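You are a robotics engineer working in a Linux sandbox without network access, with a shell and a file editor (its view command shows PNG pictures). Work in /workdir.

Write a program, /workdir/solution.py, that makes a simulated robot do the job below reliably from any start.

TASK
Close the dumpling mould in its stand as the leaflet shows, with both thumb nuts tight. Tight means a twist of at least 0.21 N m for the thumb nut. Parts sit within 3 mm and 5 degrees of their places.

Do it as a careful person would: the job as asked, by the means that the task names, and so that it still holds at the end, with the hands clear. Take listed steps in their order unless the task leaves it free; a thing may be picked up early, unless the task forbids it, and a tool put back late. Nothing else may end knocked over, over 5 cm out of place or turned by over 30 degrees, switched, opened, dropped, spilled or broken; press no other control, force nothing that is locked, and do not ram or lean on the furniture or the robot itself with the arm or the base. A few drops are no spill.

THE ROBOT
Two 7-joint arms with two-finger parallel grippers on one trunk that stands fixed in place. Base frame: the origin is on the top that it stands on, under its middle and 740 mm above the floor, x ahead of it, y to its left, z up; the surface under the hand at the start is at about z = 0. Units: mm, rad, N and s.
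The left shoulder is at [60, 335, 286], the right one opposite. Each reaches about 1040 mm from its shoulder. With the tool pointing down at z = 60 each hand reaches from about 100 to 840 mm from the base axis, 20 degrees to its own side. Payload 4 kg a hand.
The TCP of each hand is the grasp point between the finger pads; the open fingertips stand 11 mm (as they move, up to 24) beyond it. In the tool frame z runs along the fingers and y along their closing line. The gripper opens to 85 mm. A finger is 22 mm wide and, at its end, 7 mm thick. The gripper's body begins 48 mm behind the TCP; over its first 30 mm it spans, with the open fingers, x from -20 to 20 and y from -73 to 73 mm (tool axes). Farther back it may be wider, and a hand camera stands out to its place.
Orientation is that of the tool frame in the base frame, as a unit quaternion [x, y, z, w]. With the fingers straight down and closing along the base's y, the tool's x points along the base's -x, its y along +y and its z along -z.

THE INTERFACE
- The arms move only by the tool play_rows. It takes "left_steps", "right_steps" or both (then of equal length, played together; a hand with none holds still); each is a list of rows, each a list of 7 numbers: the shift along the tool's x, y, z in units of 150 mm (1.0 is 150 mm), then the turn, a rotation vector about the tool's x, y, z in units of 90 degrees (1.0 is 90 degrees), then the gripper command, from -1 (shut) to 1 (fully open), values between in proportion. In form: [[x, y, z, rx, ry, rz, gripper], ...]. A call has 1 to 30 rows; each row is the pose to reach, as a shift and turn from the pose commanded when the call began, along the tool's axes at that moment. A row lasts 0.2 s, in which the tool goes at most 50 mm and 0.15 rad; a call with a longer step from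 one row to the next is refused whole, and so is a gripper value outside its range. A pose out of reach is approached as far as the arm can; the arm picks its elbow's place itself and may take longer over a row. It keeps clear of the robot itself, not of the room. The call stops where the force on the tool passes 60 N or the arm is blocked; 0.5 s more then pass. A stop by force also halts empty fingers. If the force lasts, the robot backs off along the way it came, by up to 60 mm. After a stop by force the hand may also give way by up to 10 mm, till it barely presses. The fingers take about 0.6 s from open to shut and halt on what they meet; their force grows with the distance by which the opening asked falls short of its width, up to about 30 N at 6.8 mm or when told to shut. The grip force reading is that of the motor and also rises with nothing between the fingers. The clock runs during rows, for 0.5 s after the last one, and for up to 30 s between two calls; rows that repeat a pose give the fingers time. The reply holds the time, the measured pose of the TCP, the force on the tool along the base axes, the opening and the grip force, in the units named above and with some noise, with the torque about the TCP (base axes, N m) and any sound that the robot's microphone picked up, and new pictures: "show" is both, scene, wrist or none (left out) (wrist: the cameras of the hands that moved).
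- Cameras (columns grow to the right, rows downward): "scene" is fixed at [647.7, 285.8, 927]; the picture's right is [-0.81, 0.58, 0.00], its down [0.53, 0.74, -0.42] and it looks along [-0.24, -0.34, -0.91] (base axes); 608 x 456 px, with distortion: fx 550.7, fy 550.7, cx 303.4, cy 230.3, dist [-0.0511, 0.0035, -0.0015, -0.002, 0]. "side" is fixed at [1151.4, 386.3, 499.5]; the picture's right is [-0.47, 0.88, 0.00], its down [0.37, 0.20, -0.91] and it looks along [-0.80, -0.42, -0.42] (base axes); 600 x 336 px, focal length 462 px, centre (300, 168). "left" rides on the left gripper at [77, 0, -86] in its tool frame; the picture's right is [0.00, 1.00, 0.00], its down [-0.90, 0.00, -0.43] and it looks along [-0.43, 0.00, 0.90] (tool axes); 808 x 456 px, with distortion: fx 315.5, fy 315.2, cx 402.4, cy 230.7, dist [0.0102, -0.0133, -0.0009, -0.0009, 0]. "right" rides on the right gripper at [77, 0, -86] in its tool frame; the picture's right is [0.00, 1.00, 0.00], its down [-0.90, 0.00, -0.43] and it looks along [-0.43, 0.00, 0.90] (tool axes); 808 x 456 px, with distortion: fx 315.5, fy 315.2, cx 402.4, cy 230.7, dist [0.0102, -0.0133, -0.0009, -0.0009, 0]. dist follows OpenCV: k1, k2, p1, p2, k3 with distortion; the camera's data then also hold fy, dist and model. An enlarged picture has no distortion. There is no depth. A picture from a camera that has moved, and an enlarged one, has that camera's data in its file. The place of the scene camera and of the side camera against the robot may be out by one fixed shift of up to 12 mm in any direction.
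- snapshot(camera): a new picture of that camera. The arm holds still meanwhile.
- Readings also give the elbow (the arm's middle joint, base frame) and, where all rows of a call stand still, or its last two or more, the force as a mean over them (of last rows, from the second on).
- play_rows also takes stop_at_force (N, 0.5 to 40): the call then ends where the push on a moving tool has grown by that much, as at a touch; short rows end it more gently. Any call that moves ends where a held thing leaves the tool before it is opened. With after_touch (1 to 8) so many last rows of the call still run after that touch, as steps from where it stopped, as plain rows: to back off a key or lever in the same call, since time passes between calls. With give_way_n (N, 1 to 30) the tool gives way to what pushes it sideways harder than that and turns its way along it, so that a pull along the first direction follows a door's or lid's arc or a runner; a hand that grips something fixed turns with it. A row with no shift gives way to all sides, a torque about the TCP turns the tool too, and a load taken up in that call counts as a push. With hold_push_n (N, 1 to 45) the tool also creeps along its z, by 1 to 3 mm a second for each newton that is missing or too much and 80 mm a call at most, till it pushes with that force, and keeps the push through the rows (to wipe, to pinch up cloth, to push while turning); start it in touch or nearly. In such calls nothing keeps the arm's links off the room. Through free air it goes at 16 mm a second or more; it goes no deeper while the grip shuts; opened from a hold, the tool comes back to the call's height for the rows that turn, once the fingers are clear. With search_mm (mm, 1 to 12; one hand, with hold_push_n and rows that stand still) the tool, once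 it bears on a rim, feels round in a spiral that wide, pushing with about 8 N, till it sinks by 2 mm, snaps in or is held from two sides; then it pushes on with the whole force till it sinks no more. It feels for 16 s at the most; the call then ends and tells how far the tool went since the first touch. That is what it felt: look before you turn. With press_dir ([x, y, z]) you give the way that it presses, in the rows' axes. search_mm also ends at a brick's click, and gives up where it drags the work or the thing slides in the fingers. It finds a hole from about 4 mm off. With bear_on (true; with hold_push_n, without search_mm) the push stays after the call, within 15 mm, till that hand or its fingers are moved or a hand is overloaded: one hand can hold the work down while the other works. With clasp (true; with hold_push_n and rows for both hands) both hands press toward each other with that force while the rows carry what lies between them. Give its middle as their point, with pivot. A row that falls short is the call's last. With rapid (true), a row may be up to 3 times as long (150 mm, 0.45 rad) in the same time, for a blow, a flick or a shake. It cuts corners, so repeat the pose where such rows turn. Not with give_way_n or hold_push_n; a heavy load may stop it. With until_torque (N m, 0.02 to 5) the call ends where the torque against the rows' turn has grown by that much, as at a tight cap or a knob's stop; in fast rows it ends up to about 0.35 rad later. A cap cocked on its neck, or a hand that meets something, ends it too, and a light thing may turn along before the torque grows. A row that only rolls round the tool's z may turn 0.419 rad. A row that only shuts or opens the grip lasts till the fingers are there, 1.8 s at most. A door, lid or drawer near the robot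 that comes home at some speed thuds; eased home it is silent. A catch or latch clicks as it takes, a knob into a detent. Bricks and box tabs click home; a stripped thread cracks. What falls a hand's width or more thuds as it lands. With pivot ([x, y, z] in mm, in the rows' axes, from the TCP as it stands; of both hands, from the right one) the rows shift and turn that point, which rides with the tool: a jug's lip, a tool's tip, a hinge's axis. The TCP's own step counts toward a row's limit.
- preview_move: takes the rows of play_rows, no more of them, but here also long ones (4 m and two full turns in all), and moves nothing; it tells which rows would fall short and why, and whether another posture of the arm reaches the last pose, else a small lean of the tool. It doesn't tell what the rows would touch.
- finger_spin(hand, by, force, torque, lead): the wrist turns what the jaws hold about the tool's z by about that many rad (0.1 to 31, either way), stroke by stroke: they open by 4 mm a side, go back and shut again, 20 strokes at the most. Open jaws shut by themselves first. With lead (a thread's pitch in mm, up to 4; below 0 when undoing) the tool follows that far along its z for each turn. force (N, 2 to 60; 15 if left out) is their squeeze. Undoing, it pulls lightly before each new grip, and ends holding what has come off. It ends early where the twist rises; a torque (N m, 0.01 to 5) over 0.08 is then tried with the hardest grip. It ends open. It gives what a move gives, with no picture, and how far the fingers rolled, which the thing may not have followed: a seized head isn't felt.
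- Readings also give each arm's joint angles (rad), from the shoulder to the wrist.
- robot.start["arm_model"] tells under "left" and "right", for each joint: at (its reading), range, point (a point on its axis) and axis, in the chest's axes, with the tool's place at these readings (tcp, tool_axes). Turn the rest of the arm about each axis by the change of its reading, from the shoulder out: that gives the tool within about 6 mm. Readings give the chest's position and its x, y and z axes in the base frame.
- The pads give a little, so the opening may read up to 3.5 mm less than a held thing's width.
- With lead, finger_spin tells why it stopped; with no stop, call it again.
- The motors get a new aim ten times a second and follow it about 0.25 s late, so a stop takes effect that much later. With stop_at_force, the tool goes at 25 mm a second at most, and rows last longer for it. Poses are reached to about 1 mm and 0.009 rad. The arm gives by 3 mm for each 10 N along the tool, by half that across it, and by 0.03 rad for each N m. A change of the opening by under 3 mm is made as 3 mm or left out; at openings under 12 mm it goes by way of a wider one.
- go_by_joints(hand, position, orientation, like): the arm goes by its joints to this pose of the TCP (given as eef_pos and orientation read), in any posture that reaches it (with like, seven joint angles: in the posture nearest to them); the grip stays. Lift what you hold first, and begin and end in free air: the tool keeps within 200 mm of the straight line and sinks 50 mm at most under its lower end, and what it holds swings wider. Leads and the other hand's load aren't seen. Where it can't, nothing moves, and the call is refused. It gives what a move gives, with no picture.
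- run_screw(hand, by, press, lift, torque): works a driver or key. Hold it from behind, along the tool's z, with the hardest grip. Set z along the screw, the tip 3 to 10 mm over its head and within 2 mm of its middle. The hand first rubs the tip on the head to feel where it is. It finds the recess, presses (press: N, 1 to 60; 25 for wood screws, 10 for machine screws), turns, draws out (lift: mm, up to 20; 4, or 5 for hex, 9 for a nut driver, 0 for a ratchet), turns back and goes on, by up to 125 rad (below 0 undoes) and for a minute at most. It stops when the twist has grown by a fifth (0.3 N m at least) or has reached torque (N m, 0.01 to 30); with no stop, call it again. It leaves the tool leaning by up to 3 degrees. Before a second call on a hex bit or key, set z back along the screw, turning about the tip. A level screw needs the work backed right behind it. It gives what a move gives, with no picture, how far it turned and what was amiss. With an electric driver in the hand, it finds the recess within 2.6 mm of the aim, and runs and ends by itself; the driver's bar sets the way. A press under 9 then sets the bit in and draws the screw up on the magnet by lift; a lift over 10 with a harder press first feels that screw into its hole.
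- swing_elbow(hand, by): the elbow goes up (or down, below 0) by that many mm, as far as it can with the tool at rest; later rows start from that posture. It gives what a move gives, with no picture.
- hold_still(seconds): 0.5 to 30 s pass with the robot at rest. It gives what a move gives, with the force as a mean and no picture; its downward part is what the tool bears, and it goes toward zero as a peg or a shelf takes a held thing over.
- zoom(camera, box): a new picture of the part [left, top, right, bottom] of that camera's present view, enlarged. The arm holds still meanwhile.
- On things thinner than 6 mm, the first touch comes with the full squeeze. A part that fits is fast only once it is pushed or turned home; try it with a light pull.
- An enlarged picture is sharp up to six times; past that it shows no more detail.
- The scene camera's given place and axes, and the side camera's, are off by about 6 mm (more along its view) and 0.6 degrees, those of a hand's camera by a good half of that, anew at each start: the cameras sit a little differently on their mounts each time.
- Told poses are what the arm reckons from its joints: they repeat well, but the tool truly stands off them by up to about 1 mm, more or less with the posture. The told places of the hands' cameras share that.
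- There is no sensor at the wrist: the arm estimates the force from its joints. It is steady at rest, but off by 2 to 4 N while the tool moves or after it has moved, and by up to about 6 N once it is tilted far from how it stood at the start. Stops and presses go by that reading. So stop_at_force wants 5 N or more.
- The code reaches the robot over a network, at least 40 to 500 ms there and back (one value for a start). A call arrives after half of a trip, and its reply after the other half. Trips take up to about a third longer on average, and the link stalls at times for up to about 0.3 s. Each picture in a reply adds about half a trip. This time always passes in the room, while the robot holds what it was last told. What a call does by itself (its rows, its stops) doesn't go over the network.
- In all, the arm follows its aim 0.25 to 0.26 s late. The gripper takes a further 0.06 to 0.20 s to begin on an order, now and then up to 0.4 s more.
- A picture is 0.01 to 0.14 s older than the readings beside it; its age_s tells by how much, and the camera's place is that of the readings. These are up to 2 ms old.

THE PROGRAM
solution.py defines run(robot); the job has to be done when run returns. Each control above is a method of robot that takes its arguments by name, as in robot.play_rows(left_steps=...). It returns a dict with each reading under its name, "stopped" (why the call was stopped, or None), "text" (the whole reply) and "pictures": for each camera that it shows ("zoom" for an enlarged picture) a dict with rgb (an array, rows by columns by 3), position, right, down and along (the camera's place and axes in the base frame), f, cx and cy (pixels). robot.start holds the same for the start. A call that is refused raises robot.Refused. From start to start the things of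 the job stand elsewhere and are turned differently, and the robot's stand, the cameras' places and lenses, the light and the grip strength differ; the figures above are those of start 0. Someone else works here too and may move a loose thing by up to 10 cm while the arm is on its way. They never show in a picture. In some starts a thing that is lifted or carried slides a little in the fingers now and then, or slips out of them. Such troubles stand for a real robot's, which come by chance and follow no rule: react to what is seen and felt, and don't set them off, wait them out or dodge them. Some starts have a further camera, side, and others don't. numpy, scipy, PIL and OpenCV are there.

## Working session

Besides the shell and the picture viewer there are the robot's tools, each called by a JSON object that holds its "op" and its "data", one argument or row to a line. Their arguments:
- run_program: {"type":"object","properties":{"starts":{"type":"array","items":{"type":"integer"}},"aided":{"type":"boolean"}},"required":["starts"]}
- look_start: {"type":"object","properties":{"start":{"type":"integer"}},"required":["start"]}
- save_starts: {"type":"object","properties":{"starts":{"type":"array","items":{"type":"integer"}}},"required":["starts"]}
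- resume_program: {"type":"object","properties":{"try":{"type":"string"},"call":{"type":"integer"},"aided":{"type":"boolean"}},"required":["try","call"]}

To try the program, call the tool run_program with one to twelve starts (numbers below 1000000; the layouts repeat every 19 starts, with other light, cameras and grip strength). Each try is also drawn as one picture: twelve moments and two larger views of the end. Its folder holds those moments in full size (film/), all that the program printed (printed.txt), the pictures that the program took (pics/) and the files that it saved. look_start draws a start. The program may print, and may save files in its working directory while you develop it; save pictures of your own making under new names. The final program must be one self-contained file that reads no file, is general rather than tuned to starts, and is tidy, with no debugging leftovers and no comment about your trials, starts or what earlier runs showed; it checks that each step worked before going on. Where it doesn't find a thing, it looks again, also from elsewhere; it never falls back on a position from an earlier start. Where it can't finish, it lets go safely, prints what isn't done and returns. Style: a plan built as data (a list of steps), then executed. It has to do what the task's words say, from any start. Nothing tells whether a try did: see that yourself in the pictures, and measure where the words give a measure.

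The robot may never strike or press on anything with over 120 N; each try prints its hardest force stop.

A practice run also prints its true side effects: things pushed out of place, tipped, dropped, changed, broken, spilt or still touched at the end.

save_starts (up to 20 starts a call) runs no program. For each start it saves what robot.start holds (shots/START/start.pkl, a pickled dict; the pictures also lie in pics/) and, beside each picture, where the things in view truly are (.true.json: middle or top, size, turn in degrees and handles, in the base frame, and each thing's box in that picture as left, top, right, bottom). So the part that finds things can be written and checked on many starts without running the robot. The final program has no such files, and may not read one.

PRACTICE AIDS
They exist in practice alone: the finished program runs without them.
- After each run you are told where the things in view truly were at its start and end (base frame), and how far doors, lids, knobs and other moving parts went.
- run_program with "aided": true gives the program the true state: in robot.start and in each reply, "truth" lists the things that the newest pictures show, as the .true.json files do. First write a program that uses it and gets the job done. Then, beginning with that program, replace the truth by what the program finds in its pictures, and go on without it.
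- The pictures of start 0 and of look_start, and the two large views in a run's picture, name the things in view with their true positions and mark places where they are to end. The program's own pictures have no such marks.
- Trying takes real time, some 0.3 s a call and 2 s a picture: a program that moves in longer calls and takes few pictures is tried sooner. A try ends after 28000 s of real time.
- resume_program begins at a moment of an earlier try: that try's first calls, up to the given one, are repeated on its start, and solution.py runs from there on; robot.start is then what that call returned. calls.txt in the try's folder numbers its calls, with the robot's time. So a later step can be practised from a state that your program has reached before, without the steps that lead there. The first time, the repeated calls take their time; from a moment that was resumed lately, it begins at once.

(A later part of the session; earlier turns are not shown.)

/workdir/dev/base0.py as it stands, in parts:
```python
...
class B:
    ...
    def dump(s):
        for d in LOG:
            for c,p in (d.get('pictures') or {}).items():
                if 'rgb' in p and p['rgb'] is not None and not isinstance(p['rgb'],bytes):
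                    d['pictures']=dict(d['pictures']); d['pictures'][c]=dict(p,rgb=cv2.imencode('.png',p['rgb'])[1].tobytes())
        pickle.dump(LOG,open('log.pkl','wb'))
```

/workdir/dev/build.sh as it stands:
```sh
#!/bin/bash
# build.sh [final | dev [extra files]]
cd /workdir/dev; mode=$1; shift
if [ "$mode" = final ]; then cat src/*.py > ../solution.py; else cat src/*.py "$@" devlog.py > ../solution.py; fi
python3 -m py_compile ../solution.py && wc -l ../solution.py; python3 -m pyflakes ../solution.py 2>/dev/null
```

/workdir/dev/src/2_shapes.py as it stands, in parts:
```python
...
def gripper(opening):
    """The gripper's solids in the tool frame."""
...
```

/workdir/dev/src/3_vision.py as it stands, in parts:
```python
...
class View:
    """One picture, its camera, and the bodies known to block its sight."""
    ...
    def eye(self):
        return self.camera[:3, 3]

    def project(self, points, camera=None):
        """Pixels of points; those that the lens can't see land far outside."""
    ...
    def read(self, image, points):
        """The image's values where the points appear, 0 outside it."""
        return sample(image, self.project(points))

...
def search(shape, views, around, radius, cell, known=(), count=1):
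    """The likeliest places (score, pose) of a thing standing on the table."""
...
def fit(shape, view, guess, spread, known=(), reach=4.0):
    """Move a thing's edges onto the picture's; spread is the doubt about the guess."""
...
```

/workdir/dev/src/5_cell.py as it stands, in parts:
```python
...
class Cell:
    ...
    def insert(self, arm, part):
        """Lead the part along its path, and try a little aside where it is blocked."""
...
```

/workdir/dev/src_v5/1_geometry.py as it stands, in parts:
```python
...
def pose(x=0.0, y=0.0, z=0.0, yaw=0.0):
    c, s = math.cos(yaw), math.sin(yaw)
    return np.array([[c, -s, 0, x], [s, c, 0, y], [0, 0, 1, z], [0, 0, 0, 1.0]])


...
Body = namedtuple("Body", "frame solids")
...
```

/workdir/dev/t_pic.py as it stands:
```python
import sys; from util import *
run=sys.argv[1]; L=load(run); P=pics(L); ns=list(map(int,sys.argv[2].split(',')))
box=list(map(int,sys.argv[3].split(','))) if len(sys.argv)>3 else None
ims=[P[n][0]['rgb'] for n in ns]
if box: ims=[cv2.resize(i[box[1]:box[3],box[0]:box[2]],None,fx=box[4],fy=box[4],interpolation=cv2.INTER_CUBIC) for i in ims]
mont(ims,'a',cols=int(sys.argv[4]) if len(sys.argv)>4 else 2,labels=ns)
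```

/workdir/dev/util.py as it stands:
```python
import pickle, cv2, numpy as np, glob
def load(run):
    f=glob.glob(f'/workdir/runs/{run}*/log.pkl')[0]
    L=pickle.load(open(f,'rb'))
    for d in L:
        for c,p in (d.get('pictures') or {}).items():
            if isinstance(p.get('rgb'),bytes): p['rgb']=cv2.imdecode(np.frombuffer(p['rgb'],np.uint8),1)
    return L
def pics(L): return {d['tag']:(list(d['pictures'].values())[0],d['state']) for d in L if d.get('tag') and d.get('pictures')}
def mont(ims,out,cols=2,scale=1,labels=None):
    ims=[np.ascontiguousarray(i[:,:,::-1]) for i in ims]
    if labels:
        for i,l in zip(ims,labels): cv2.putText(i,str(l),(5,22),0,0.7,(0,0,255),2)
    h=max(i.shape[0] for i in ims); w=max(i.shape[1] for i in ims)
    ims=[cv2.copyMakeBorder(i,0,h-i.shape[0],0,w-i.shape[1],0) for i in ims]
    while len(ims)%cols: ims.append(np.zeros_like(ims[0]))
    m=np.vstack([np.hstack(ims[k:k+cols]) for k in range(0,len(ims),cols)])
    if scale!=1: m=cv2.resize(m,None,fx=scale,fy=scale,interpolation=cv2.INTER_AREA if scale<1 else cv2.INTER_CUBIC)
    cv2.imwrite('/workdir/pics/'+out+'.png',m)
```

```bash
cd /workdir/dev; awk '/INJECTED drop of the thumb nut/{f=1} f' /workdir/runs/029_start11/trace.txt | grep -v "best_of\|sight_stand\|refresh\|blot" | sed 's/    T [-0-9.]*//g' | cut -c1-190 | grep -n "" | sed -n '1,200p' | grep -v "reach(\|INJECTED" | head -90
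```

```text
5:  [203 t305] recover(None) -> None 
7:  [206 t308] has_got_in(thumb nut by the pink half) -> False 
9:  [209 t310] inspect(right, thumb nut, [391.  139.2   0.    0.    0. ]) -> None 
11:  [213 t313] inspect(right, thumb nut, [383.    23.2    0.   165.57   0.  ]) -> [377.23  18.23  17.01   0.     0.  ] 
13:  [215 t327] approach(thumb nut by the pink half, [377.23  18.23  17.01   0.     0.  ]) -> (right, Grasp([  -4.9    -8.48   -9.28 -120.    144.  ] w30 m18 c21.2), False) 
14:  [216 t327] check_unmoved(right, thumb nut, [377.23  18.23  17.01   0.     0.  ]) -> [376.83  17.78  17.02   0.     0.  ] 
15:  [218 t331] feel([381.72   9.3   26.3  120.    36.  ]) -> True err [ 0.28 -0.4   0.8 ] F [0.8, -0.5, -0.1]
16:  [219 t331] check_unmoved(right, thumb nut, [376.83  17.78  17.02   0.     0.  ]) -> [377.19  16.81  17.05   0.     0.  ] 
17:  [221 t335] pick(right, thumb nut, [377.23  18.23  17.01   0.     0.  ], Grasp([  -4.9    -8.48   -9.28 -120.    144.  ] w30 m18 c21.2)) -> None at [387.5   -1.    50.3  119.97  35.76] q [ 
22:  [225 t346] recover(None) -> None 
23:  [225 t346] has_got_in(thumb nut by the pink half) -> False 
25:  [228 t348] inspect(right, thumb nut, [ 280.3 -150.6    0.     0.     0. ]) -> [ 289.29 -159.62    0.01   -0.      0.  ] 
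27:  [230 t356] approach(thumb nut by the pink half, [ 289.29 -159.62    0.01   -0.      0.  ]) -> (right, Grasp([  0.     0.    30.16 -90.     0.  ] w30 m18 c0.0), True) 
28:  [231 t356] check_unmoved(right, thumb nut, [ 289.29 -159.62    0.01   -0.      0.  ]) -> [ 289.29 -159.62    0.01   -0.      0.  ] 
29:  [233 t360] feel([ 289.29 -159.62   30.17  -90.      0.  ]) -> True err [ 0.01 -0.18 -0.07] F [0.7, 1.4, 0.6]
30:  [234 t360] check_unmoved(right, thumb nut, [ 289.29 -159.62    0.01   -0.      0.  ]) -> [ 287.02 -157.73    0.01   -0.      0.  ] 
31:  [236 t363] pick(right, thumb nut, [ 289.29 -159.62    0.01   -0.      0.  ], Grasp([  0.     0.    30.16 -90.     0.  ] w30 m18 c0.0)) -> None at [ 289.2  -159.5    57.3   -90.      0.16] 
33:  [239 t369] sight_load(right, _) -> Body([444.25 127.17  92.61 -49.33  14.26]) hold [ 2.9   0.69 36.09] [11.17 11.22 89.42]
34:  [242 t373] sight_load(right, _) -> Body([441.78 126.11  99.1  -49.8    0.71]) hold [ 2.71  0.97 35.52] [10.63 10.65 89.46]
35:  [243 t375] feel([ 444.71  130.1   122.16 -139.58   13.56]) -> True err [ 0.59 -0.1   0.04] F [0.3, 0.7, -1.0]
36:  [244 t375] sight_load(right, _) -> Body([441.04 125.35  86.65 -49.78   0.15]) hold [ 2.41  0.82 36.02] [10.74 10.7  89.45]
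37:  [246 t378] feel([ 445.39  130.34  113.37 -139.59   13.66]) -> True err [ 0.01 -0.14  0.13] F [-0.3, 1.1, -1.6]
38:  [247 t378] sight_load(right, _) -> Body([440.34 125.19  77.35 -49.78   0.4 ]) hold [ 1.73  0.58 36.8 ] [11.12 11.17 89.42]
39:  [247 t378] insert(right, thumb nut by the pink half) -> None 
40:    roll 110 z 113.7 T -0.04 -0.03 F [1.2, 1.2, -0.4] q7 -1.88
41:  [252 t385] confirm(_, thumb nut by the pink half) !! the thumb nut by the pink half does not sit right
42:  [252 t385] place(thumb nut by the pink half) !! the thumb nut by the pink half does not sit right
43:Could not start the first thumb nut: the thumb nut by the pink half does not sit right.
44:  [252 t385] recover(None) -> None 
46:  [255 t389] has_got_in(thumb nut by the pink half) -> True 
47:  [255 t389] place(thumb nut by the pink half) -> None 
48:  [255 t389] has_got_in(thumb nut by the blue half) -> False 
50:  [258 t392] inspect(right, thumb nut, [ 373.01 -115.06    0.     -0.      0.  ]) -> [ 373.26 -115.18    0.01   -0.      0.  ] 
52:  [260 t402] approach(thumb nut by the blue half, [ 373.26 -115.18    0.01   -0.      0.  ]) -> (right, Grasp([  0.     0.    30.16 150.     0.  ] w30 m18 c0.0), True) 
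53:  [261 t402] check_unmoved(right, thumb nut, [ 373.26 -115.18    0.01   -0.      0.  ]) -> [ 373.3  -115.36    0.04   -0.01    0.  ] 
54:  [263 t406] feel([ 373.31 -115.36   30.2   149.99    0.  ]) -> True err [0.39 0.56 0.4 ] F [1.6, 0.6, 0.8]
55:  [264 t406] check_unmoved(right, thumb nut, [ 373.3  -115.36    0.04   -0.01    0.  ]) -> [ 373.31 -115.54    0.09   -0.01    0.01] 
56:  [266 t410] pick(right, thumb nut, [ 373.26 -115.18    0.01   -0.      0.  ], Grasp([  0.     0.    30.16 150.     0.  ] w30 m18 c0.0)) -> None at [ 373.2  -115.7    57.5   149.62    0.11] 
58:  [269 t416] sight_load(right, _) -> Body([340.27 152.96  99.36  70.61   1.29]) hold [-0.04  0.34 29.73] [  -0.69   -1.07 -149.62]
59:  [270 t418] feel([ 340.22  152.98  116.72 -139.62    0.94]) -> True err [ 0.28  0.12 -0.12] F [0.9, 0.3, -0.8]
60:  [271 t418] sight_load(right, _) -> Body([341.16 152.55  86.75  70.62   0.18]) hold [ 0.26  0.19 29.86] [  -0.95   -1.45 -149.62]
61:  [273 t421] feel([ 340.11  152.93  107.65 -139.58    1.28]) -> True err [0.49 0.27 1.95] F [0.4, -0.7, 4.9]
62:  [274 t421] sight_load(right, _) -> Body([341.31 152.61  79.87  70.62   0.71]) hold [ 0.28  0.26 29.75] [  -1.7    -1.6  -149.62]
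63:  [274 t421] insert(right, thumb nut by the blue half) -> None 
64:    roll 110 z 109.2 T 0.02 0.06 F [-0.7, -2.0, 3.1] q7 -1.93
65:  [279 t429] confirm(_, thumb nut by the blue half) -> 6.79 
66:  [279 t429] place(thumb nut by the blue half) -> None 
68:  [282 t433] confirm(_, thumb nut by the pink half) -> -1.09 
69:  [284 t437] feel([ 441.04  126.22  100.91 -139.6     0.  ]) -> True err [0.06 0.18 0.29] F [0.9, 0.3, 0.8]
70:    roll 110 z 101.8 T -0.02 -0.04 F [2.9, 0.7, 0.1] q7 -1.77
71:    roll 110 z 102.1 T -0.07 0.01 F [1.0, 1.2, 0.0] q7 -1.77
72:    roll 110 z 102.7 T -0.05 -0.11 F [-0.2, 0.8, -0.9] q7 -1.78
73:    roll 110 z 102.3 T -0.05 -0.1 F [0.1, -1.2, -0.2] q7 -1.77
74:    roll 110 z 102.0 T -0.05 -0.03 F [1.1, 0.1, 0.4] q7 -1.77
75:    roll 110 z 102.3 T -0.02 -0.12 F [0.7, -0.7, -0.6] q7 -1.77
76:    roll 110 z 102.0 T 0.04 0.12 F [1.2, -0.9, -0.3] q7 -1.77
77:    roll 110 z 102.4 T -0.03 0.01 F [1.2, -0.1, -0.2] q7 -1.76
78:    roll 110 z 102.2 T -0.01 -0.05 F [1.4, 0.3, -1.0] q7 -1.77
79:    roll 110 z 102.3 T -0.1 -0.04 F [1.6, -0.9, -0.5] q7 -1.76
80:    roll 110 z 102.4 T 0.06 0.01 F [0.9, 0.0, -0.9] q7 -1.76
81:    roll 110 z 102.2 T 0.08 -0.1 F [0.5, 0.4, 1.0] q7 -1.76
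82:    roll 110 z 102.8 T 0.08 -0.14 F [0.4, -1.4, 1.9] q7 -1.76
83:    roll 110 z 102.7 T 0.15 -0.09 F [1.0, -0.9, 1.6] q7 -1.75
84:    roll 110 z 102.3 T -0.05 -0.09 F [1.1, 2.0, 0.5] q7 -1.76
85:    roll 110 z 102.4 T -0.04 0.0 F [1.1, 0.9, -0.2] q7 -1.76
86:    roll 110 z 102.4 T -0.05 -0.05 F [0.4, -0.1, -1.1] q7 -1.77
87:    roll 110 z 102.5 T 0.12 -0.05 F [0.3, -0.4, 0.0] q7 -1.76
88:    roll 110 z 102.9 T -0.06 -0.02 F [1.5, 0.3, 0.7] q7 -1.76
89:    roll 110 z 101.8 T -0.12 0.0 F [0.5, -1.5, -0.5] q7 -1.77
90:    roll 110 z 102.5 T -0.02 -0.02 F [0.9, 0.3, 0.3] q7 -1.76
91:    roll 110 z 102.0 T 0.04 0.16 F [0.8, -0.2, -0.4] q7 -1.75
92:    roll 110 z 102.0 T -0.01 0.03 F [1.8, -0.2, 0.3] q7 -1.75
93:    roll 110 z 102.0 T -0.03 0.09 F [1.0, -0.1, 0.6] q7 -1.75
94:    roll 110 z 102.1 T -0.04 0.06 F [0.2, -0.4, -0.7] q7 -1.75
95:    roll 110 z 102.1 T -0.01 0.03 F [1.2, -0.3, 0.5] q7 -1.75
96:    roll 110 z 102.3 T 0.03 0.05 F [0.9, 1.1, 0.5] q7 -1.75
97:    roll 110 z 102.5 T 0.0 0.02 F [2.2, 0.6, -0.7] q7 -1.75
98:    roll 110 z 102.0 T 0.04 0.02 F [0.6, 0.1, 0.9] q7 -1.75
99:    roll 110 z 102.0 T 0.08 0.02 F [-1.0, -0.3, 0.3] q7 -1.75
100:    roll 110 z 102.2 T -0.07 -0.03 F [0.7, 0.3, -1.3] q7 -1.75
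101:    roll 110 z 102.2 T -0.08 0.11 F [-0.1, -0.3, 0.5] q7 -1.74
102:    roll 110 z 102.1 T -0.06 -0.04 F [0.6, -0.1, 1.7] q7 -1.74
103:    roll 110 z 102.3 T -0.05 -0.01 F [-0.6, -2.8, 2.1] q7 -1.75
104:    roll 110 z 102.1 T 0.09 0.04 F [0.4, -0.4, 0.9] q7 -1.75
105:    roll 110 z 102.0 T -0.04 -0.1 F [-0.3, 0.1, 0.5] q7 -1.75
106:    roll 110 z 102.0 T 0.03 0.04 F [1.7, 0.3, 0.0] q7 -1.74
107:    roll 110 z 101.8 T -0.07 0.02 F [0.2, -0.1, -0.1] q7 -1.74
108:    roll 110 z 102.2 T 0.14 0.06 F [1.0, 0.9, -0.1] q7 -1.74
109:    roll 110 z 102.5 T 0.03 0.11 F [0.5, -0.2, -0.4] q7 -1.74
110:  [548 t1007] confirm(_, thumb nut by the pink half) -> -0.82 
```

```bash
cd /workdir/dev; python3 - <<'E'
from util import *
L=load('029_start11')
for d in L:
    if d.get('pictures') and 225<=d['n']<=285: print(d['n'],[(x['centre'],x['yaw'],x['tilt']) for x in d['truth'] if 'nut' in x['name']])
E
python3 t_pic.py 029_start11 228,231,234,239,247,252 250,130,560,400,2 3; grep -A8 "^  \[227" /workdir/runs/029_start11/trace.txt | cut -c1-150
```

```text
228 [([285.0, -159.0, 9.0], -3.0, 180), ([372.0, -115.0, 9.0], -54.0, 0)]
231 [([285.0, -159.0, 9.0], -3.0, 180), ([372.0, -115.0, 9.0], -54.0, 0)]
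234 [([285.0, -159.0, 9.0], -3.0, 180), ([372.0, -115.0, 9.0], -54.0, 0)]
239 [([442.0, 127.0, 107.0], -53.0, 180), ([372.0, -115.0, 9.0], -54.0, 0)]
242 [([442.0, 128.0, 113.0], -53.0, 166), ([372.0, -115.0, 9.0], -54.0, 0)]
244 [([441.0, 127.0, 101.0], -53.0, 166), ([372.0, -115.0, 9.0], -54.0, 0)]
247 [([441.0, 128.0, 93.0], -53.0, 166), ([372.0, -115.0, 9.0], -54.0, 0)]
252 [([440.0, 126.0, 81.0], -165.0, 180), ([372.0, -115.0, 9.0], -54.0, 0)]
255 [([440.0, 126.0, 81.0], -165.0, 180), ([372.0, -115.0, 9.0], -54.0, 0)]
258 [([440.0, 126.0, 81.0], -165.0, 180), ([372.0, -115.0, 9.0], -54.0, 0)]
261 [([440.0, 126.0, 81.0], -165.0, 180), ([372.0, -115.0, 9.0], -54.0, 0)]
264 [([440.0, 126.0, 81.0], -165.0, 180), ([372.0, -115.0, 9.0], -54.0, 0)]
269 [([440.0, 126.0, 81.0], -165.0, 180), ([339.0, 153.0, 108.0], 17.0, 2)]
271 [([440.0, 126.0, 81.0], -165.0, 180), ([339.0, 152.0, 95.0], 17.0, 0)]
274 [([440.0, 127.0, 81.0], -165.0, 180), ([339.0, 152.0, 88.0], 17.0, 0)]
279 [([440.0, 127.0, 81.0], -165.0, 180), ([339.0, 152.0, 88.0], -92.0, 0)]
282 [([440.0, 127.0, 81.0], -165.0, 180), ([339.0, 152.0, 88.0], -92.0, 0)]
  [227 t348] reach(right) -> True at [ 280.4  -150.6   144.8   157.74    0.26] q [ 0.9   0.2   0.26  2.26 -0.07  0.69 -0.98] droop 0 gap 64.7
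    best_of -> Fit([ 373.01 -115.06    0.     -0.      0.  ] q0.82 n66) (0.1s)
    best_of -> Fit([ 289.29 -159.62    0.01   -0.      0.  ] q0.65 n52) (0.1s)
    best_of -> Fit([ 172.8 -195.6    0.     0.     0. ] q0.00 n0) (0.0s)
  [228 t348] refresh(_, [ 280.3 -150.6]) -> ((thumb nut, [ 373.01 -115.06    0.     -0.      0.  ]), (thumb nut, [ 289.29 -159.62    0.01   -0.      0
  [228 t348] inspect(right, thumb nut, [ 280.3 -150.6    0.     0.     0. ]) -> [ 289.29 -159.62    0.01   -0.      0.  ] 
  [230 t356] reach(right) -> True at [ 288.9  -159.6    68.5   -89.92    0.  ] q [ 0.59  0.42 -0.06  2.35  0.06  0.38  0.87] droop 0 gap 47.5
  [230 t356] approach(thumb nut by the pink half, [ 289.29 -159.62    0.01   -0.      0.  ]) -> (right, Grasp([  0.     0.    30.16 -90.     0.  ] w30
  [231 t356] check_unmoved(right, thumb nut, [ 289.29 -159.62    0.01   -0.      0.  ]) -> [ 289.29 -159.62    0.01   -0.      0.  ] 
```

View /workdir/pics/a.png

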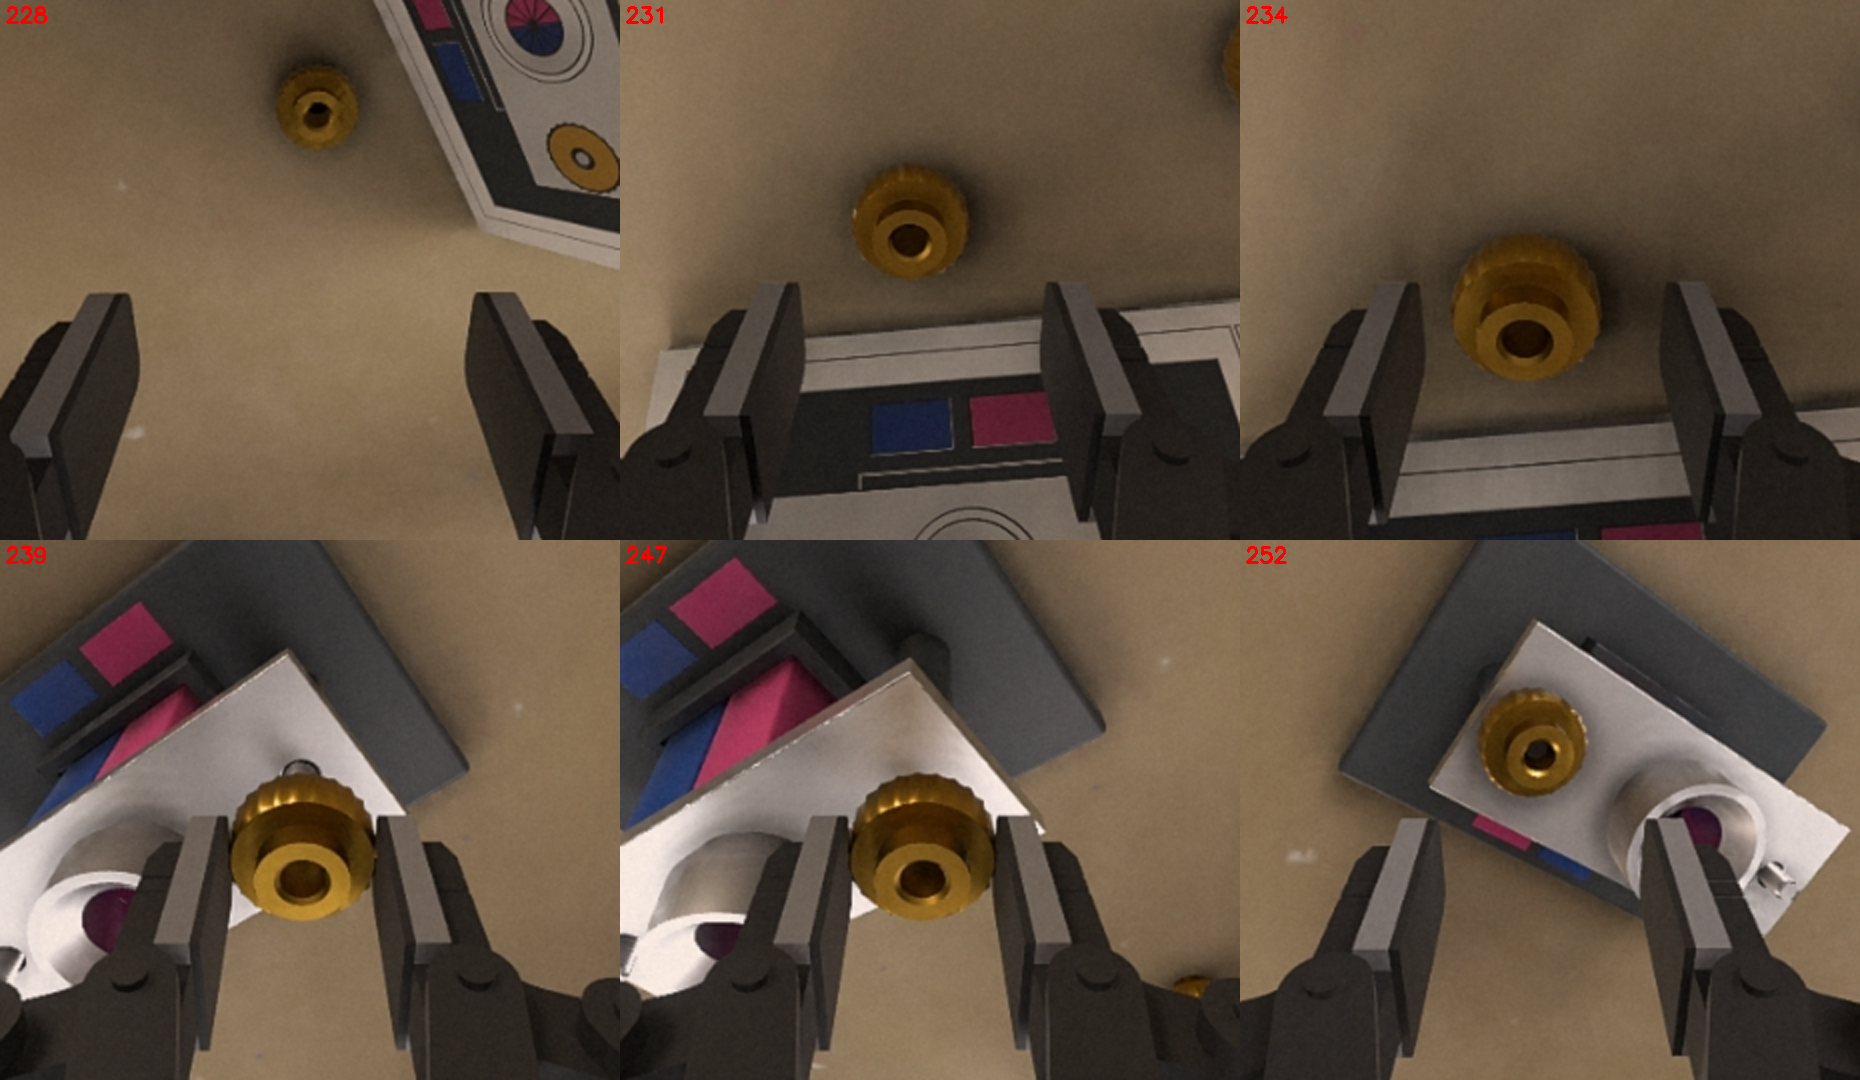

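```bash
cd /workdir/dev; cat t_nut3.py | head -40; cat util.py; cat t_fit.py | head -40
```

```text
import sys,re,glob; sys.path.insert(0,'/workdir'); import solution as S, numpy as np, pickle, time
from util import *
np.set_printoptions(suppress=True,precision=2,linewidth=200)
for run in sys.argv[1:]:
    f=glob.glob(f'/workdir/runs/{run}')[0]; L={d['n']:d for d in load(run)}; lines=open(f+'/trace.txt').read().split('\n')
    mounts={}; k=0
    for l in lines:
        m=re.search(r'calibrate\((\w+)\) -> None \[(.*?)\] \[(.*?)\] \[(.*?)\]',l)
        if m: mounts[m[1]]=np.r_[list(map(float,m[2].split())),np.array(list(map(float,m[3].split())))*S.DEG]
        m=re.search(r'\[(\d+) t\d+\] pick\((\w+), thumb nut.*-> None',l)
        if m:
            hand=m[2]; n=min(i for i in L if i>int(m[1]) and L[i].get('pictures')); d=L[n]; s=d['state']
            if abs(s[hand+'_finger_gap']-30)>2: continue
            T=S.pose(*s[hand+'_eef_pos']); T[:3,:3]=S.Rotation.from_quat(s[hand+'_orientation']).as_matrix()
            v=S.View(d['pictures'][hand],mounts[hand],[S.Body(T,S.gripper(s[hand+'_finger_gap']))])
            hold=S.inv(S.pose(z=30.2)@S.DOWN); axes=np.abs(hold[:3,:3].T); doubt=np.r_[axes@(4,2,4),axes@(.01,.1,.03)]
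            r=S.fit(S.NUT,v,T@hold,doubt)
            out=[]
            for rad,cnt in ((14,48),(4.35,32)):
                e=S.circle(0,17.2,rad,cnt); P=v.project(S.apply(r.frame,e[:,:3])); c=v.project(S.apply(r.frame,np.array([[0,0,17.2]])))
                al=v.project(S.apply(r.frame,e[:,:3]+.1*e[:,3:]))-P; N=al[:,::-1]*(-1,1)/np.linalg.norm(al,axis=1)[:,None]; N*=np.sign(((P-c)*N).sum(1))[:,None]
                o,st=S.find_edges(v.shade,P,N,2.5,False); out+=[np.median(o),np.std(o),np.median(st)]
            h=S.inv(T)@r.frame
            print(run,n,f'q{r.quality:.2f}',r.count,np.array(out),S.untwist(S.inv(hold)@h)*[1,1,1,57.3,57.3,57.3])
import pickle, cv2, numpy as np, glob
def load(run):
    f=glob.glob(f'/workdir/runs/{run}*/log.pkl')[0]
    L=pickle.load(open(f,'rb'))
    for d in L:
        for c,p in (d.get('pictures') or {}).items():
            if isinstance(p.get('rgb'),bytes): p['rgb']=cv2.imdecode(np.frombuffer(p['rgb'],np.uint8),1)
    return L
def pics(L): return {d['tag']:(list(d['pictures'].values())[0],d['state']) for d in L if d.get('tag') and d.get('pictures')}
def mont(ims,out,cols=2,scale=1,labels=None):
    ims=[np.ascontiguousarray(i[:,:,::-1]) for i in ims]
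    if labels:
        for i,l in zip(ims,labels): cv2.putText(i,str(l),(5,22),0,0.7,(0,0,255),2)
    h=max(i.shape[0] for i in ims); w=max(i.shape[1] for i in ims)
    ims=[cv2.copyMakeBorder(i,0,h-i.shape[0],0,w-i.shape[1],0) for i in ims]
    while len(ims)%cols: ims.append(np.zeros_like(ims[0]))
    m=np.vstack([np.hstack(ims[k:k+cols]) for k in range(0,len(ims),cols)])
    if scale!=1: m=cv2.resize(m,None,fx=scale,fy=scale,interpolation=cv2.INTER_AREA if scale<1 else cv2.INTER_CUBIC)
    cv2.imwrite('/workdir/pics/'+out+'.png',m)
import time,sys
src=''.join(open(f'src/{n}').read() for n in ('1_geometry.py','2_shapes.py','3_vision.py')); exec(src)
from util import *
np.set_printoptions(suppress=True,precision=2,linewidth=200)
def toolpose(st,h='left'):
    T=pose(*st[h+'_eef_pos']); T[:3,:3]=Rotation.from_quat(st[h+'_orientation']).as_matrix(); return T
def mkview(P,tag,mount=None,h='left'):
    p,st=P[tag]; return View(p,mount,[Body(toolpose(st,h),gripper(st[h+'_finger_gap']))])
def draw(view,items,k=2,crop=None,known=()):
    im=cv2.resize(view.rgb.astype('u1'),None,fx=k,fy=k,interpolation=cv2.INTER_CUBIC)
    allp=[]
    for shape,f in items:
        e=shape.edges(apply(inv(f.frame),view.eye)); X=apply(f.frame,e[:,:3])
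        s=view.sees(X,[*known]+([] if shape.colour else [body(shape,f.frame)]))
        px=view.project(X[s]); allp.append(px)
        for u in px: cv2.circle(im,tuple(((u+.5)*k-.5).round().astype(int)),1,(255,0,0),-1)
        if f.matches is not None:
            for u in f.matches[1]: cv2.circle(im,tuple(((u+.5)*k-.5).round().astype(int)),1,(0,255,0),-1)
    if crop:
        c=(np.vstack(allp).min(0)+np.vstack(allp).max(0))/2*k
        x=int(np.clip(c[0]-crop[0]/2,0,im.shape[1]-crop[0])); y=int(np.clip(c[1]-crop[1]/2,0,im.shape[0]-crop[1]))
        im=im[y:y+crop[1],x:x+crop[0]]
    return im
def show(F): return np.r_[F[:3,3],yaw_of(F)/DEG,tilt_of(F)/DEG]
FLAT=(6,6,.3,.002,.002,.1)
def cal(P,tags,around,verbose=True):
    S=[]
    for t in tags:
        v=mkview(P,t); t0=time.time()
        sc,g=search(STAND,[v],around,50,2.5)[0]; t1=time.time()
        f=fit(STAND,v,g,(6,6,4,.01,.01,.1),reach=6); m=marks_agree(v,f.frame)
        if m<0: f=fit(STAND,v,f.frame@pose(yaw=math.pi),(6,6,4,.01,.01,.1),reach=2)
        if verbose: print(t,'%.2f'%sc,show(g),show(f.frame),'q %.2f n %d marks %.2f  t %.2f %.2f'%(f.quality,f.count,m,t1-t0,time.time()-t1))
        S.append((v,f))
    m,F,rms=calibrate(S); print('mount',m[:3],m[3:]/DEG,'stand',show(F),rms)
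    return m,F,S
if __name__=='__main__':
    for run,around,n in (('003',(545,20),7),('004',(426,44),4)):
        P=pics(load(run))
        m,F,S=cal(P,[f'stand{i}' for i in range(1,n)]+(['stand0'] if run=='004' else []),around)
```

```bash
cd /workdir/dev; cat > mk_nuts.py <<'E'
import sys,re,glob,pickle; sys.path.insert(0,'/workdir'); import solution as S, numpy as np
from util import *
out=[]
for f in sorted(glob.glob('/workdir/runs/02[6-9]_*')):
    if not glob.glob(f+'/log.pkl'): continue
    L=pickle.load(open(f+'/log.pkl','rb')); cal=[]
    for m in re.finditer(r'\[(\d+) t\d+\] calibrate\((\w+)\) -> None \[(.*?)\] \[(.*?)\]',open(f+'/trace.txt').read()):
        cal.append((int(m[1]),m[2],np.r_[list(map(float,m[3].split())),np.array(list(map(float,m[4].split())))*S.DEG]))
    k=0
    for d in L:
        for hand,p in (d.get('pictures') or {}).items():
            ms=[c[2] for c in cal if c[1]==hand and c[0]<d['n']]
            if not ms: continue
            s=d['state']; T=S.pose(*s[hand+'_eef_pos']); T[:3,:3]=S.Rotation.from_quat(s[hand+'_orientation']).as_matrix()
            for t in d['truth'] or []:
                if 'nut' not in t['name'] or 10<t['tilt']<170: continue
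                dist=np.linalg.norm(np.array(t['centre'])[:2]-T[:2,3])
                if dist>45: continue
                kind='held' if abs(s[hand+'_finger_gap']-30)<3 and np.linalg.norm(t['centre']-T[:3,3])<35 else 'table' if t['centre'][2]<11 else 'stud' if 78<t['centre'][2]<90 else None
                if kind is None: continue
                if t['tilt']<10 and np.random.rand()>0.3: continue
                out.append(dict(run=f[14:],n=d['n'],p=p,mount=ms[-1],T=T,gap=s[hand+'_finger_gap'],t=t,kind=kind))
pickle.dump(out,open('/tmp/nuts.pkl','wb'))
import collections; print(collections.Counter((o['kind'],o['t']['tilt']>90,o['T'][2,3]>120) for o in out))
E
./build.sh final; python3 mk_nuts.py; python3 - <<'E'
import sys,pickle,cv2; sys.path.insert(0,'/workdir'); import solution as S, numpy as np
from util import *
O=[o for o in pickle.load(open('/tmp/nuts.pkl','rb')) if o['t']['tilt']>90 and o['kind']=='table']
ims=[];lab=[]
seen=set()
for o in O:
    key=(o['run'],o['T'][2,3]>120,o['T'][2,3]<50)
    if key in seen: continue
    seen.add(key)
    p=dict(o['p'],rgb=cv2.imdecode(np.frombuffer(o['p']['rgb'],np.uint8),1)); v=S.View(p,o['mount'])
    c=v.project(np.array([o['t']['centre']]))[0]; r=int(24*315/np.linalg.norm(v.eye-o['t']['centre']))
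    ims.append(cv2.resize(cv2.getRectSubPix(p['rgb'],(2*r,2*r),tuple(c)),(200,200),interpolation=cv2.INTER_CUBIC)); lab.append(o['run'][1:3]+'_'+o['run'][9:]+' '+str(o['n']))
mont(ims[:40],'a',cols=8,labels=lab)
E
```

```text
1725 ../solution.py
Counter({('table', False, np.False_): 65, ('stud', False, np.True_): 53, ('held', False, np.False_): 43, ('table', False, np.True_): 43, ('table', True, np.False_): 22, ('held', False, np.True_): 17, ('table', True, np.True_): 15, ('stud', True, np.True_): 14, ('stud', False, np.False_): 2, ('held', True, np.True_): 1})
```

View /workdir/pics/a.png

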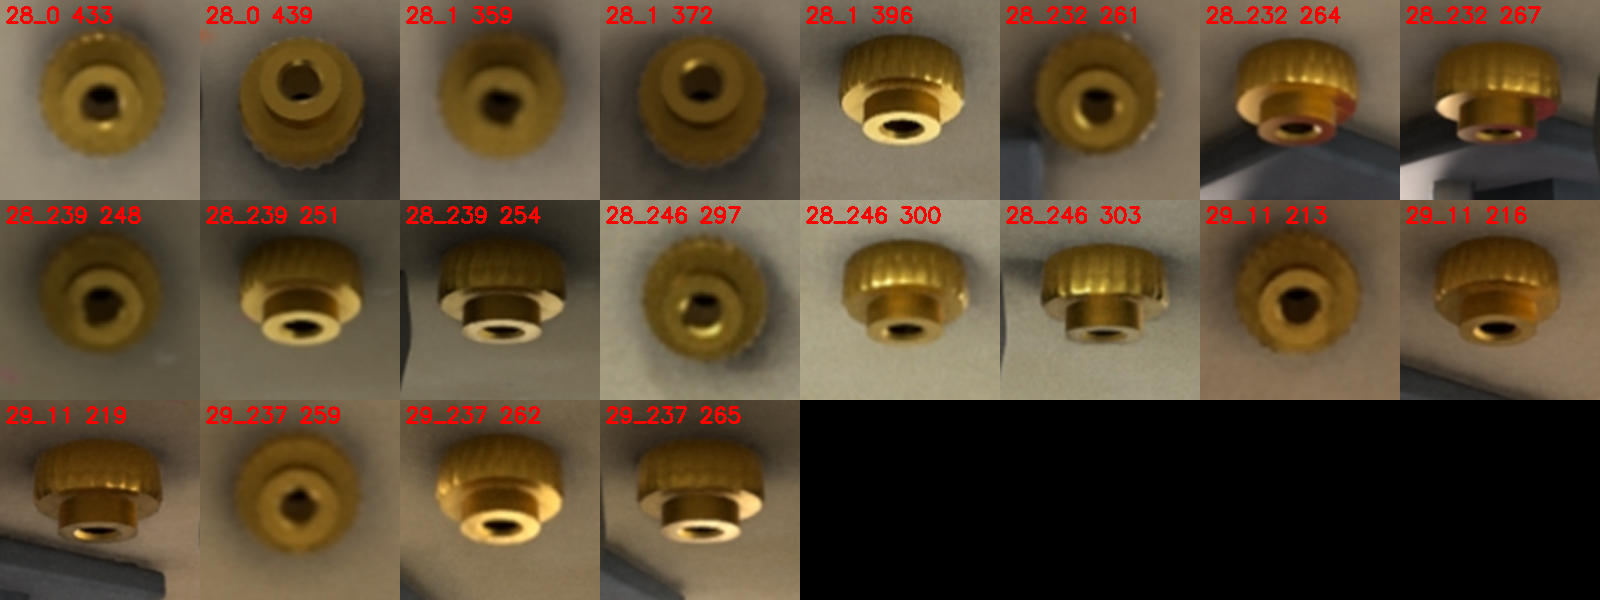

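```bash
cd /workdir/dev; cat > t_flip.py <<'E'
import sys,pickle,cv2,dataclasses; sys.path.insert(0,'/workdir'); import solution as S, numpy as np
np.set_printoptions(suppress=True,precision=2,linewidth=200)
O=pickle.load(open('/tmp/nuts.pkl','rb')); C=S.circle
up=lambda: np.vstack([C(0,17.2,14,48),C(0,17.2,4.1,32)])
V={'old':lambda eye: np.vstack([C(0,5.4,14,40),C(0,-.2,9,48),C(0,-.2,4.35,16)]) if eye[2]<0 else up(),
   'rim':lambda eye: np.vstack([C(0,5.4,14,32),C(0,16,14.8,32),C(0,-.2,9,48),C(0,-.2,4.1,24)]) if eye[2]<0 else up(),
   'rim2':lambda eye: np.vstack([C(0,5.2,14.3,32),C(0,16.5,14.7,32),C(0,-.2,8.8,32),C(0,-.2,4.1,32)]) if eye[2]<0 else up(),
   'hole':lambda eye: np.vstack([C(0,5.4,14,40),C(0,-.2,9,40),C(0,-.2,4.1,32)]) if eye[2]<0 else up()}
rng=np.random.default_rng(0)
views=[S.View(dict(o['p'],rgb=cv2.imdecode(np.frombuffer(o['p']['rgb'],np.uint8),1)),o['mount'],[S.Body(o['T'],S.gripper(o['gap']))]) for o in O if o['kind']=='table']
O=[o for o in O if o['kind']=='table']
guesses=[S.search(S.NUT,[v],o['t']['centre'][:2],10,2.5)[0][1] for o,v in zip(O,views)]
for name,E in V.items():
  N=dataclasses.replace(S.NUT,edges=E)
  for reaches in ((5,),(5,2.5)):
    R={}
    for o,v,g in zip(O,views,guesses):
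        q=[max(S.fit(N,v,g@t,S.ON_TABLE,reach=r).quality for r in reaches) for t in (np.eye(4),N.twins[0])]
        R.setdefault((o['t']['tilt']>90,o['T'][2,3]>120),[]).append(q)
    print(name,reaches)
    for k,q in sorted(R.items()):
        q=np.array(q); right,wrong=(q[:,1],q[:,0]) if k[0] else q.T
        print('   flipped %d far %d'%k,'right',np.percentile(right,[0,10,50]),'wrong',np.percentile(wrong,[50,90,100]),'margin',np.sort(right-wrong)[:4])
E
python3 t_flip.py
```

```text
old (5,)
   flipped 0 far 0 right [0.82 0.89 0.97] wrong [0.3  0.4  0.48] margin [0.47 0.51 0.51 0.53]
   flipped 0 far 1 right [0.44 0.7  0.93] wrong [0.31 0.35 0.52] margin [0.09 0.1  0.26 0.31]
   flipped 1 far 0 right [0.46 0.5  0.61] wrong [0.52 0.59 0.72] margin [-0.14 -0.07 -0.06 -0.03]
   flipped 1 far 1 right [0.53 0.58 0.79] wrong [0.57 0.63 0.65] margin [-0.12 -0.09  0.11  0.12]
old (5, 2.5)
   flipped 0 far 0 right [0.82 0.89 0.97] wrong [0.3  0.4  0.48] margin [0.47 0.51 0.51 0.52]
   flipped 0 far 1 right [0.44 0.71 0.93] wrong [0.32 0.36 0.52] margin [0.06 0.09 0.26 0.3 ]
   flipped 1 far 0 right [0.5  0.52 0.65] wrong [0.54 0.62 0.72] margin [-0.12 -0.07 -0.03 -0.03]
   flipped 1 far 1 right [0.53 0.58 0.79] wrong [0.57 0.63 0.65] margin [-0.12 -0.09  0.11  0.12]
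rim (5,)
   flipped 0 far 0 right [0.82 0.89 0.97] wrong [0.35 0.43 0.52] margin [0.45 0.45 0.47 0.47]
   flipped 0 far 1 right [0.44 0.7  0.93] wrong [0.31 0.36 0.47] margin [0.13 0.17 0.31 0.35]
   flipped 1 far 0 right [0.44 0.45 0.58] wrong [0.52 0.59 0.72] margin [-0.12 -0.09 -0.06 -0.06]
   flipped 1 far 1 right [0.53 0.57 0.71] wrong [0.57 0.63 0.65] margin [-0.12 -0.09  0.01  0.06]
rim (5, 2.5)
   flipped 0 far 0 right [0.82 0.89 0.97] wrong [0.36 0.43 0.52] margin [0.44 0.45 0.47 0.47]
   flipped 0 far 1 right [0.44 0.71 0.93] wrong [0.33 0.38 0.47] margin [0.06 0.13 0.31 0.32]
   flipped 1 far 0 right [0.46 0.47 0.59] wrong [0.54 0.62 0.72] margin [-0.12 -0.08 -0.08 -0.05]
   flipped 1 far 1 right [0.53 0.59 0.71] wrong [0.57 0.63 0.65] margin [-0.12 -0.08  0.01  0.05]
rim2 (5,)
   flipped 0 far 0 right [0.82 0.89 0.97] wrong [0.43 0.53 0.59] margin [0.3  0.34 0.36 0.4 ]
   flipped 0 far 1 right [0.44 0.7  0.93] wrong [0.46 0.49 0.5 ] margin [0.14 0.17 0.18 0.26]
   flipped 1 far 0 right [0.45 0.48 0.61] wrong [0.52 0.59 0.72] margin [-0.19 -0.1  -0.06 -0.06]
   flipped 1 far 1 right [0.57 0.61 0.7 ] wrong [0.57 0.63 0.65] margin [-0.03 -0.02  0.    0.06]
rim2 (5, 2.5)
   flipped 0 far 0 right [0.82 0.89 0.97] wrong [0.46 0.53 0.59] margin [0.3  0.32 0.36 0.4 ]
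   flipped 0 far 1 right [0.44 0.71 0.93] wrong [0.47 0.49 0.5 ] margin [0.14 0.17 0.18 0.25]
   flipped 1 far 0 right [0.45 0.52 0.61] wrong [0.54 0.62 0.72] margin [-0.17 -0.11 -0.06 -0.02]
   flipped 1 far 1 right [0.57 0.61 0.71] wrong [0.57 0.63 0.65] margin [-0.03 -0.02  0.    0.05]
hole (5,)
   flipped 0 far 0 right [0.82 0.89 0.97] wrong [0.35 0.44 0.59] margin [0.36 0.39 0.43 0.45]
   flipped 0 far 1 right [0.44 0.7  0.93] wrong [0.41 0.46 0.46] margin [0.12 0.14 0.24 0.26]
   flipped 1 far 0 right [0.47 0.5  0.63] wrong [0.52 0.59 0.72] margin [-0.15 -0.03 -0.03 -0.  ]
   flipped 1 far 1 right [0.63 0.66 0.79] wrong [0.57 0.63 0.65] margin [-0.02  0.01  0.06  0.17]
hole (5, 2.5)
   flipped 0 far 0 right [0.82 0.89 0.97] wrong [0.38 0.44 0.59] margin [0.36 0.39 0.43 0.45]
   flipped 0 far 1 right [0.44 0.71 0.93] wrong [0.42 0.46 0.48] margin [0.04 0.07 0.24 0.26]
   flipped 1 far 0 right [0.47 0.52 0.65] wrong [0.54 0.62 0.72] margin [-0.15 -0.03 -0.03 -0.02]
   flipped 1 far 1 right [0.63 0.66 0.79] wrong [0.57 0.63 0.65] margin [-0.02  0.01  0.06  0.17]
```

```bash
cd /workdir/dev; for r in 7 2; do echo == $r; awk '/INJECTED drop of the funnel/{f=1} f' /workdir/runs/029_start$r/trace.txt | grep "locate\|truth\|study\|approach\|check_un\|pick(\|put_down\|confirm\|has_got" | cut -c1-200 | head -16; done
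```

```text
== 7
  [177 t271] has_got_in(funnel plate) -> False 
    locate -> (0.83, [466.6   97.5   32.    55.58   0.  ]) (0.8s)
      truth [([462.0, 89.0, 16.0], -125.0, 180)] mine [466.6   97.5   29.25] up [ 0. -0. -1.]
  [196 t292] study(left, funnel plate, [448.6  66.5  20. ]) -> [461.56  91.4   33.95  55.74   0.94] 
  [198 t300] approach(funnel plate, [461.56  91.4   33.95  55.74   0.94]) -> (left, Grasp([ -3.2    0.   -12.07 180.   168.  ] w56 m18 c29.4), False) 
  [199 t300] check_unmoved(left, funnel plate, [461.56  91.4   33.95  55.74   0.94]) -> [461.78  90.92  33.82  55.67   0.95] 
  [202 t304] check_unmoved(left, funnel plate, [461.78  90.92  33.82  55.67   0.95]) -> [462.43  90.4   33.74  55.32   0.96] 
  [204 t308] pick(left, funnel plate, [461.56  91.4   33.95  55.74   0.94], Grasp([ -3.2    0.   -12.07 180.   168.  ] w56 m18 c29.4)) -> None at [ 465.2    96.1    72.2  -124.19   10.9 ] q [ 0.55  0.
  [210 t321] put_down(left) -> None 
    locate -> (0.61, [445.16 226.34  28.6   15.57  75.  ]) (1.0s)
      truth [([449.0, 212.0, 24.0], -165.0, 105)] mine [445.87 223.78  27.89] up [ 0.26 -0.93 -0.26]
  [230 t346] study(left, funnel plate, [444.87 206.78  20.  ]) -> [444.56 226.75  28.16  15.72  75.29] 
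  [232 t352] approach(funnel plate, [444.56 226.75  28.16  15.72  75.29]) -> (left, Grasp([-0.   -6.11 31.89 90.   48.  ] w42 m18 c9.4), False) 
  [233 t352] check_unmoved(left, funnel plate, [444.56 226.75  28.16  15.72  75.29]) !! the funnel plate has moved
  [233 t352] pick(left, funnel plate, [444.56 226.75  28.16  15.72  75.29], Grasp([-0.   -6.11 31.89 90.   48.  ] w42 m18 c9.4)) !! the funnel plate has moved
  [235 t356] has_got_in(funnel plate) -> False 
== 2
  [147 t193] has_got_in(funnel plate) -> False 
    locate -> (0.56, [342.85 219.98  28.6  -20.9   75.  ]) (1.1s)
      truth [([337.0, 206.0, 25.0], 159.0, 105)] mine [341.9  217.5   27.89] up [-0.34 -0.9  -0.26]
  [167 t215] study(left, funnel plate, [339.4 221.5  20. ]) -> [342.26 220.1   27.81 -20.52  75.36] 
  [169 t222] approach(funnel plate, [342.26 220.1   27.81 -20.52  75.36]) -> (left, Grasp([ -0.   -11.25  24.66  90.    72.  ] w42 m18 c15.6), False) 
  [170 t222] check_unmoved(left, funnel plate, [342.26 220.1   27.81 -20.52  75.36]) -> [342.26 220.1   27.81 -20.52  75.36] 
  [173 t225] check_unmoved(left, funnel plate, [342.26 220.1   27.81 -20.52  75.36]) !! the funnel plate has moved
  [173 t225] pick(left, funnel plate, [342.26 220.1   27.81 -20.52  75.36], Grasp([ -0.   -11.25  24.66  90.    72.  ] w42 m18 c15.6)) !! the funnel plate has moved
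  [175 t228] has_got_in(funnel plate) -> False 
    locate -> (0.56, [342.21 219.58  28.6  -20.98  75.  ]) (1.1s)
      truth [([337.0, 206.0, 24.0], 159.0, 105)] mine [341.26 217.1   27.89] up [-0.35 -0.9  -0.26]
  [195 t245] study(left, funnel plate, [330.26 192.1   20.  ]) -> [340.91 215.96  28.1  -20.49  83.24] 
  [197 t254] approach(funnel plate, [340.91 215.96  28.1  -20.49  83.24]) -> (left, Grasp([ -0.   -11.76  22.24 -90.    84.  ] w42 m18 c16.2), False) 
  [198 t254] check_unmoved(left, funnel plate, [340.91 215.96  28.1  -20.49  83.24]) !! the funnel plate has moved
  [198 t254] pick(left, funnel plate, [340.91 215.96  28.1  -20.49  83.24], Grasp([ -0.   -11.76  22.24 -90.    84.  ] w42 m18 c16.2)) !! the funnel plate has moved
  [200 t256] has_got_in(funnel plate) -> False 
```

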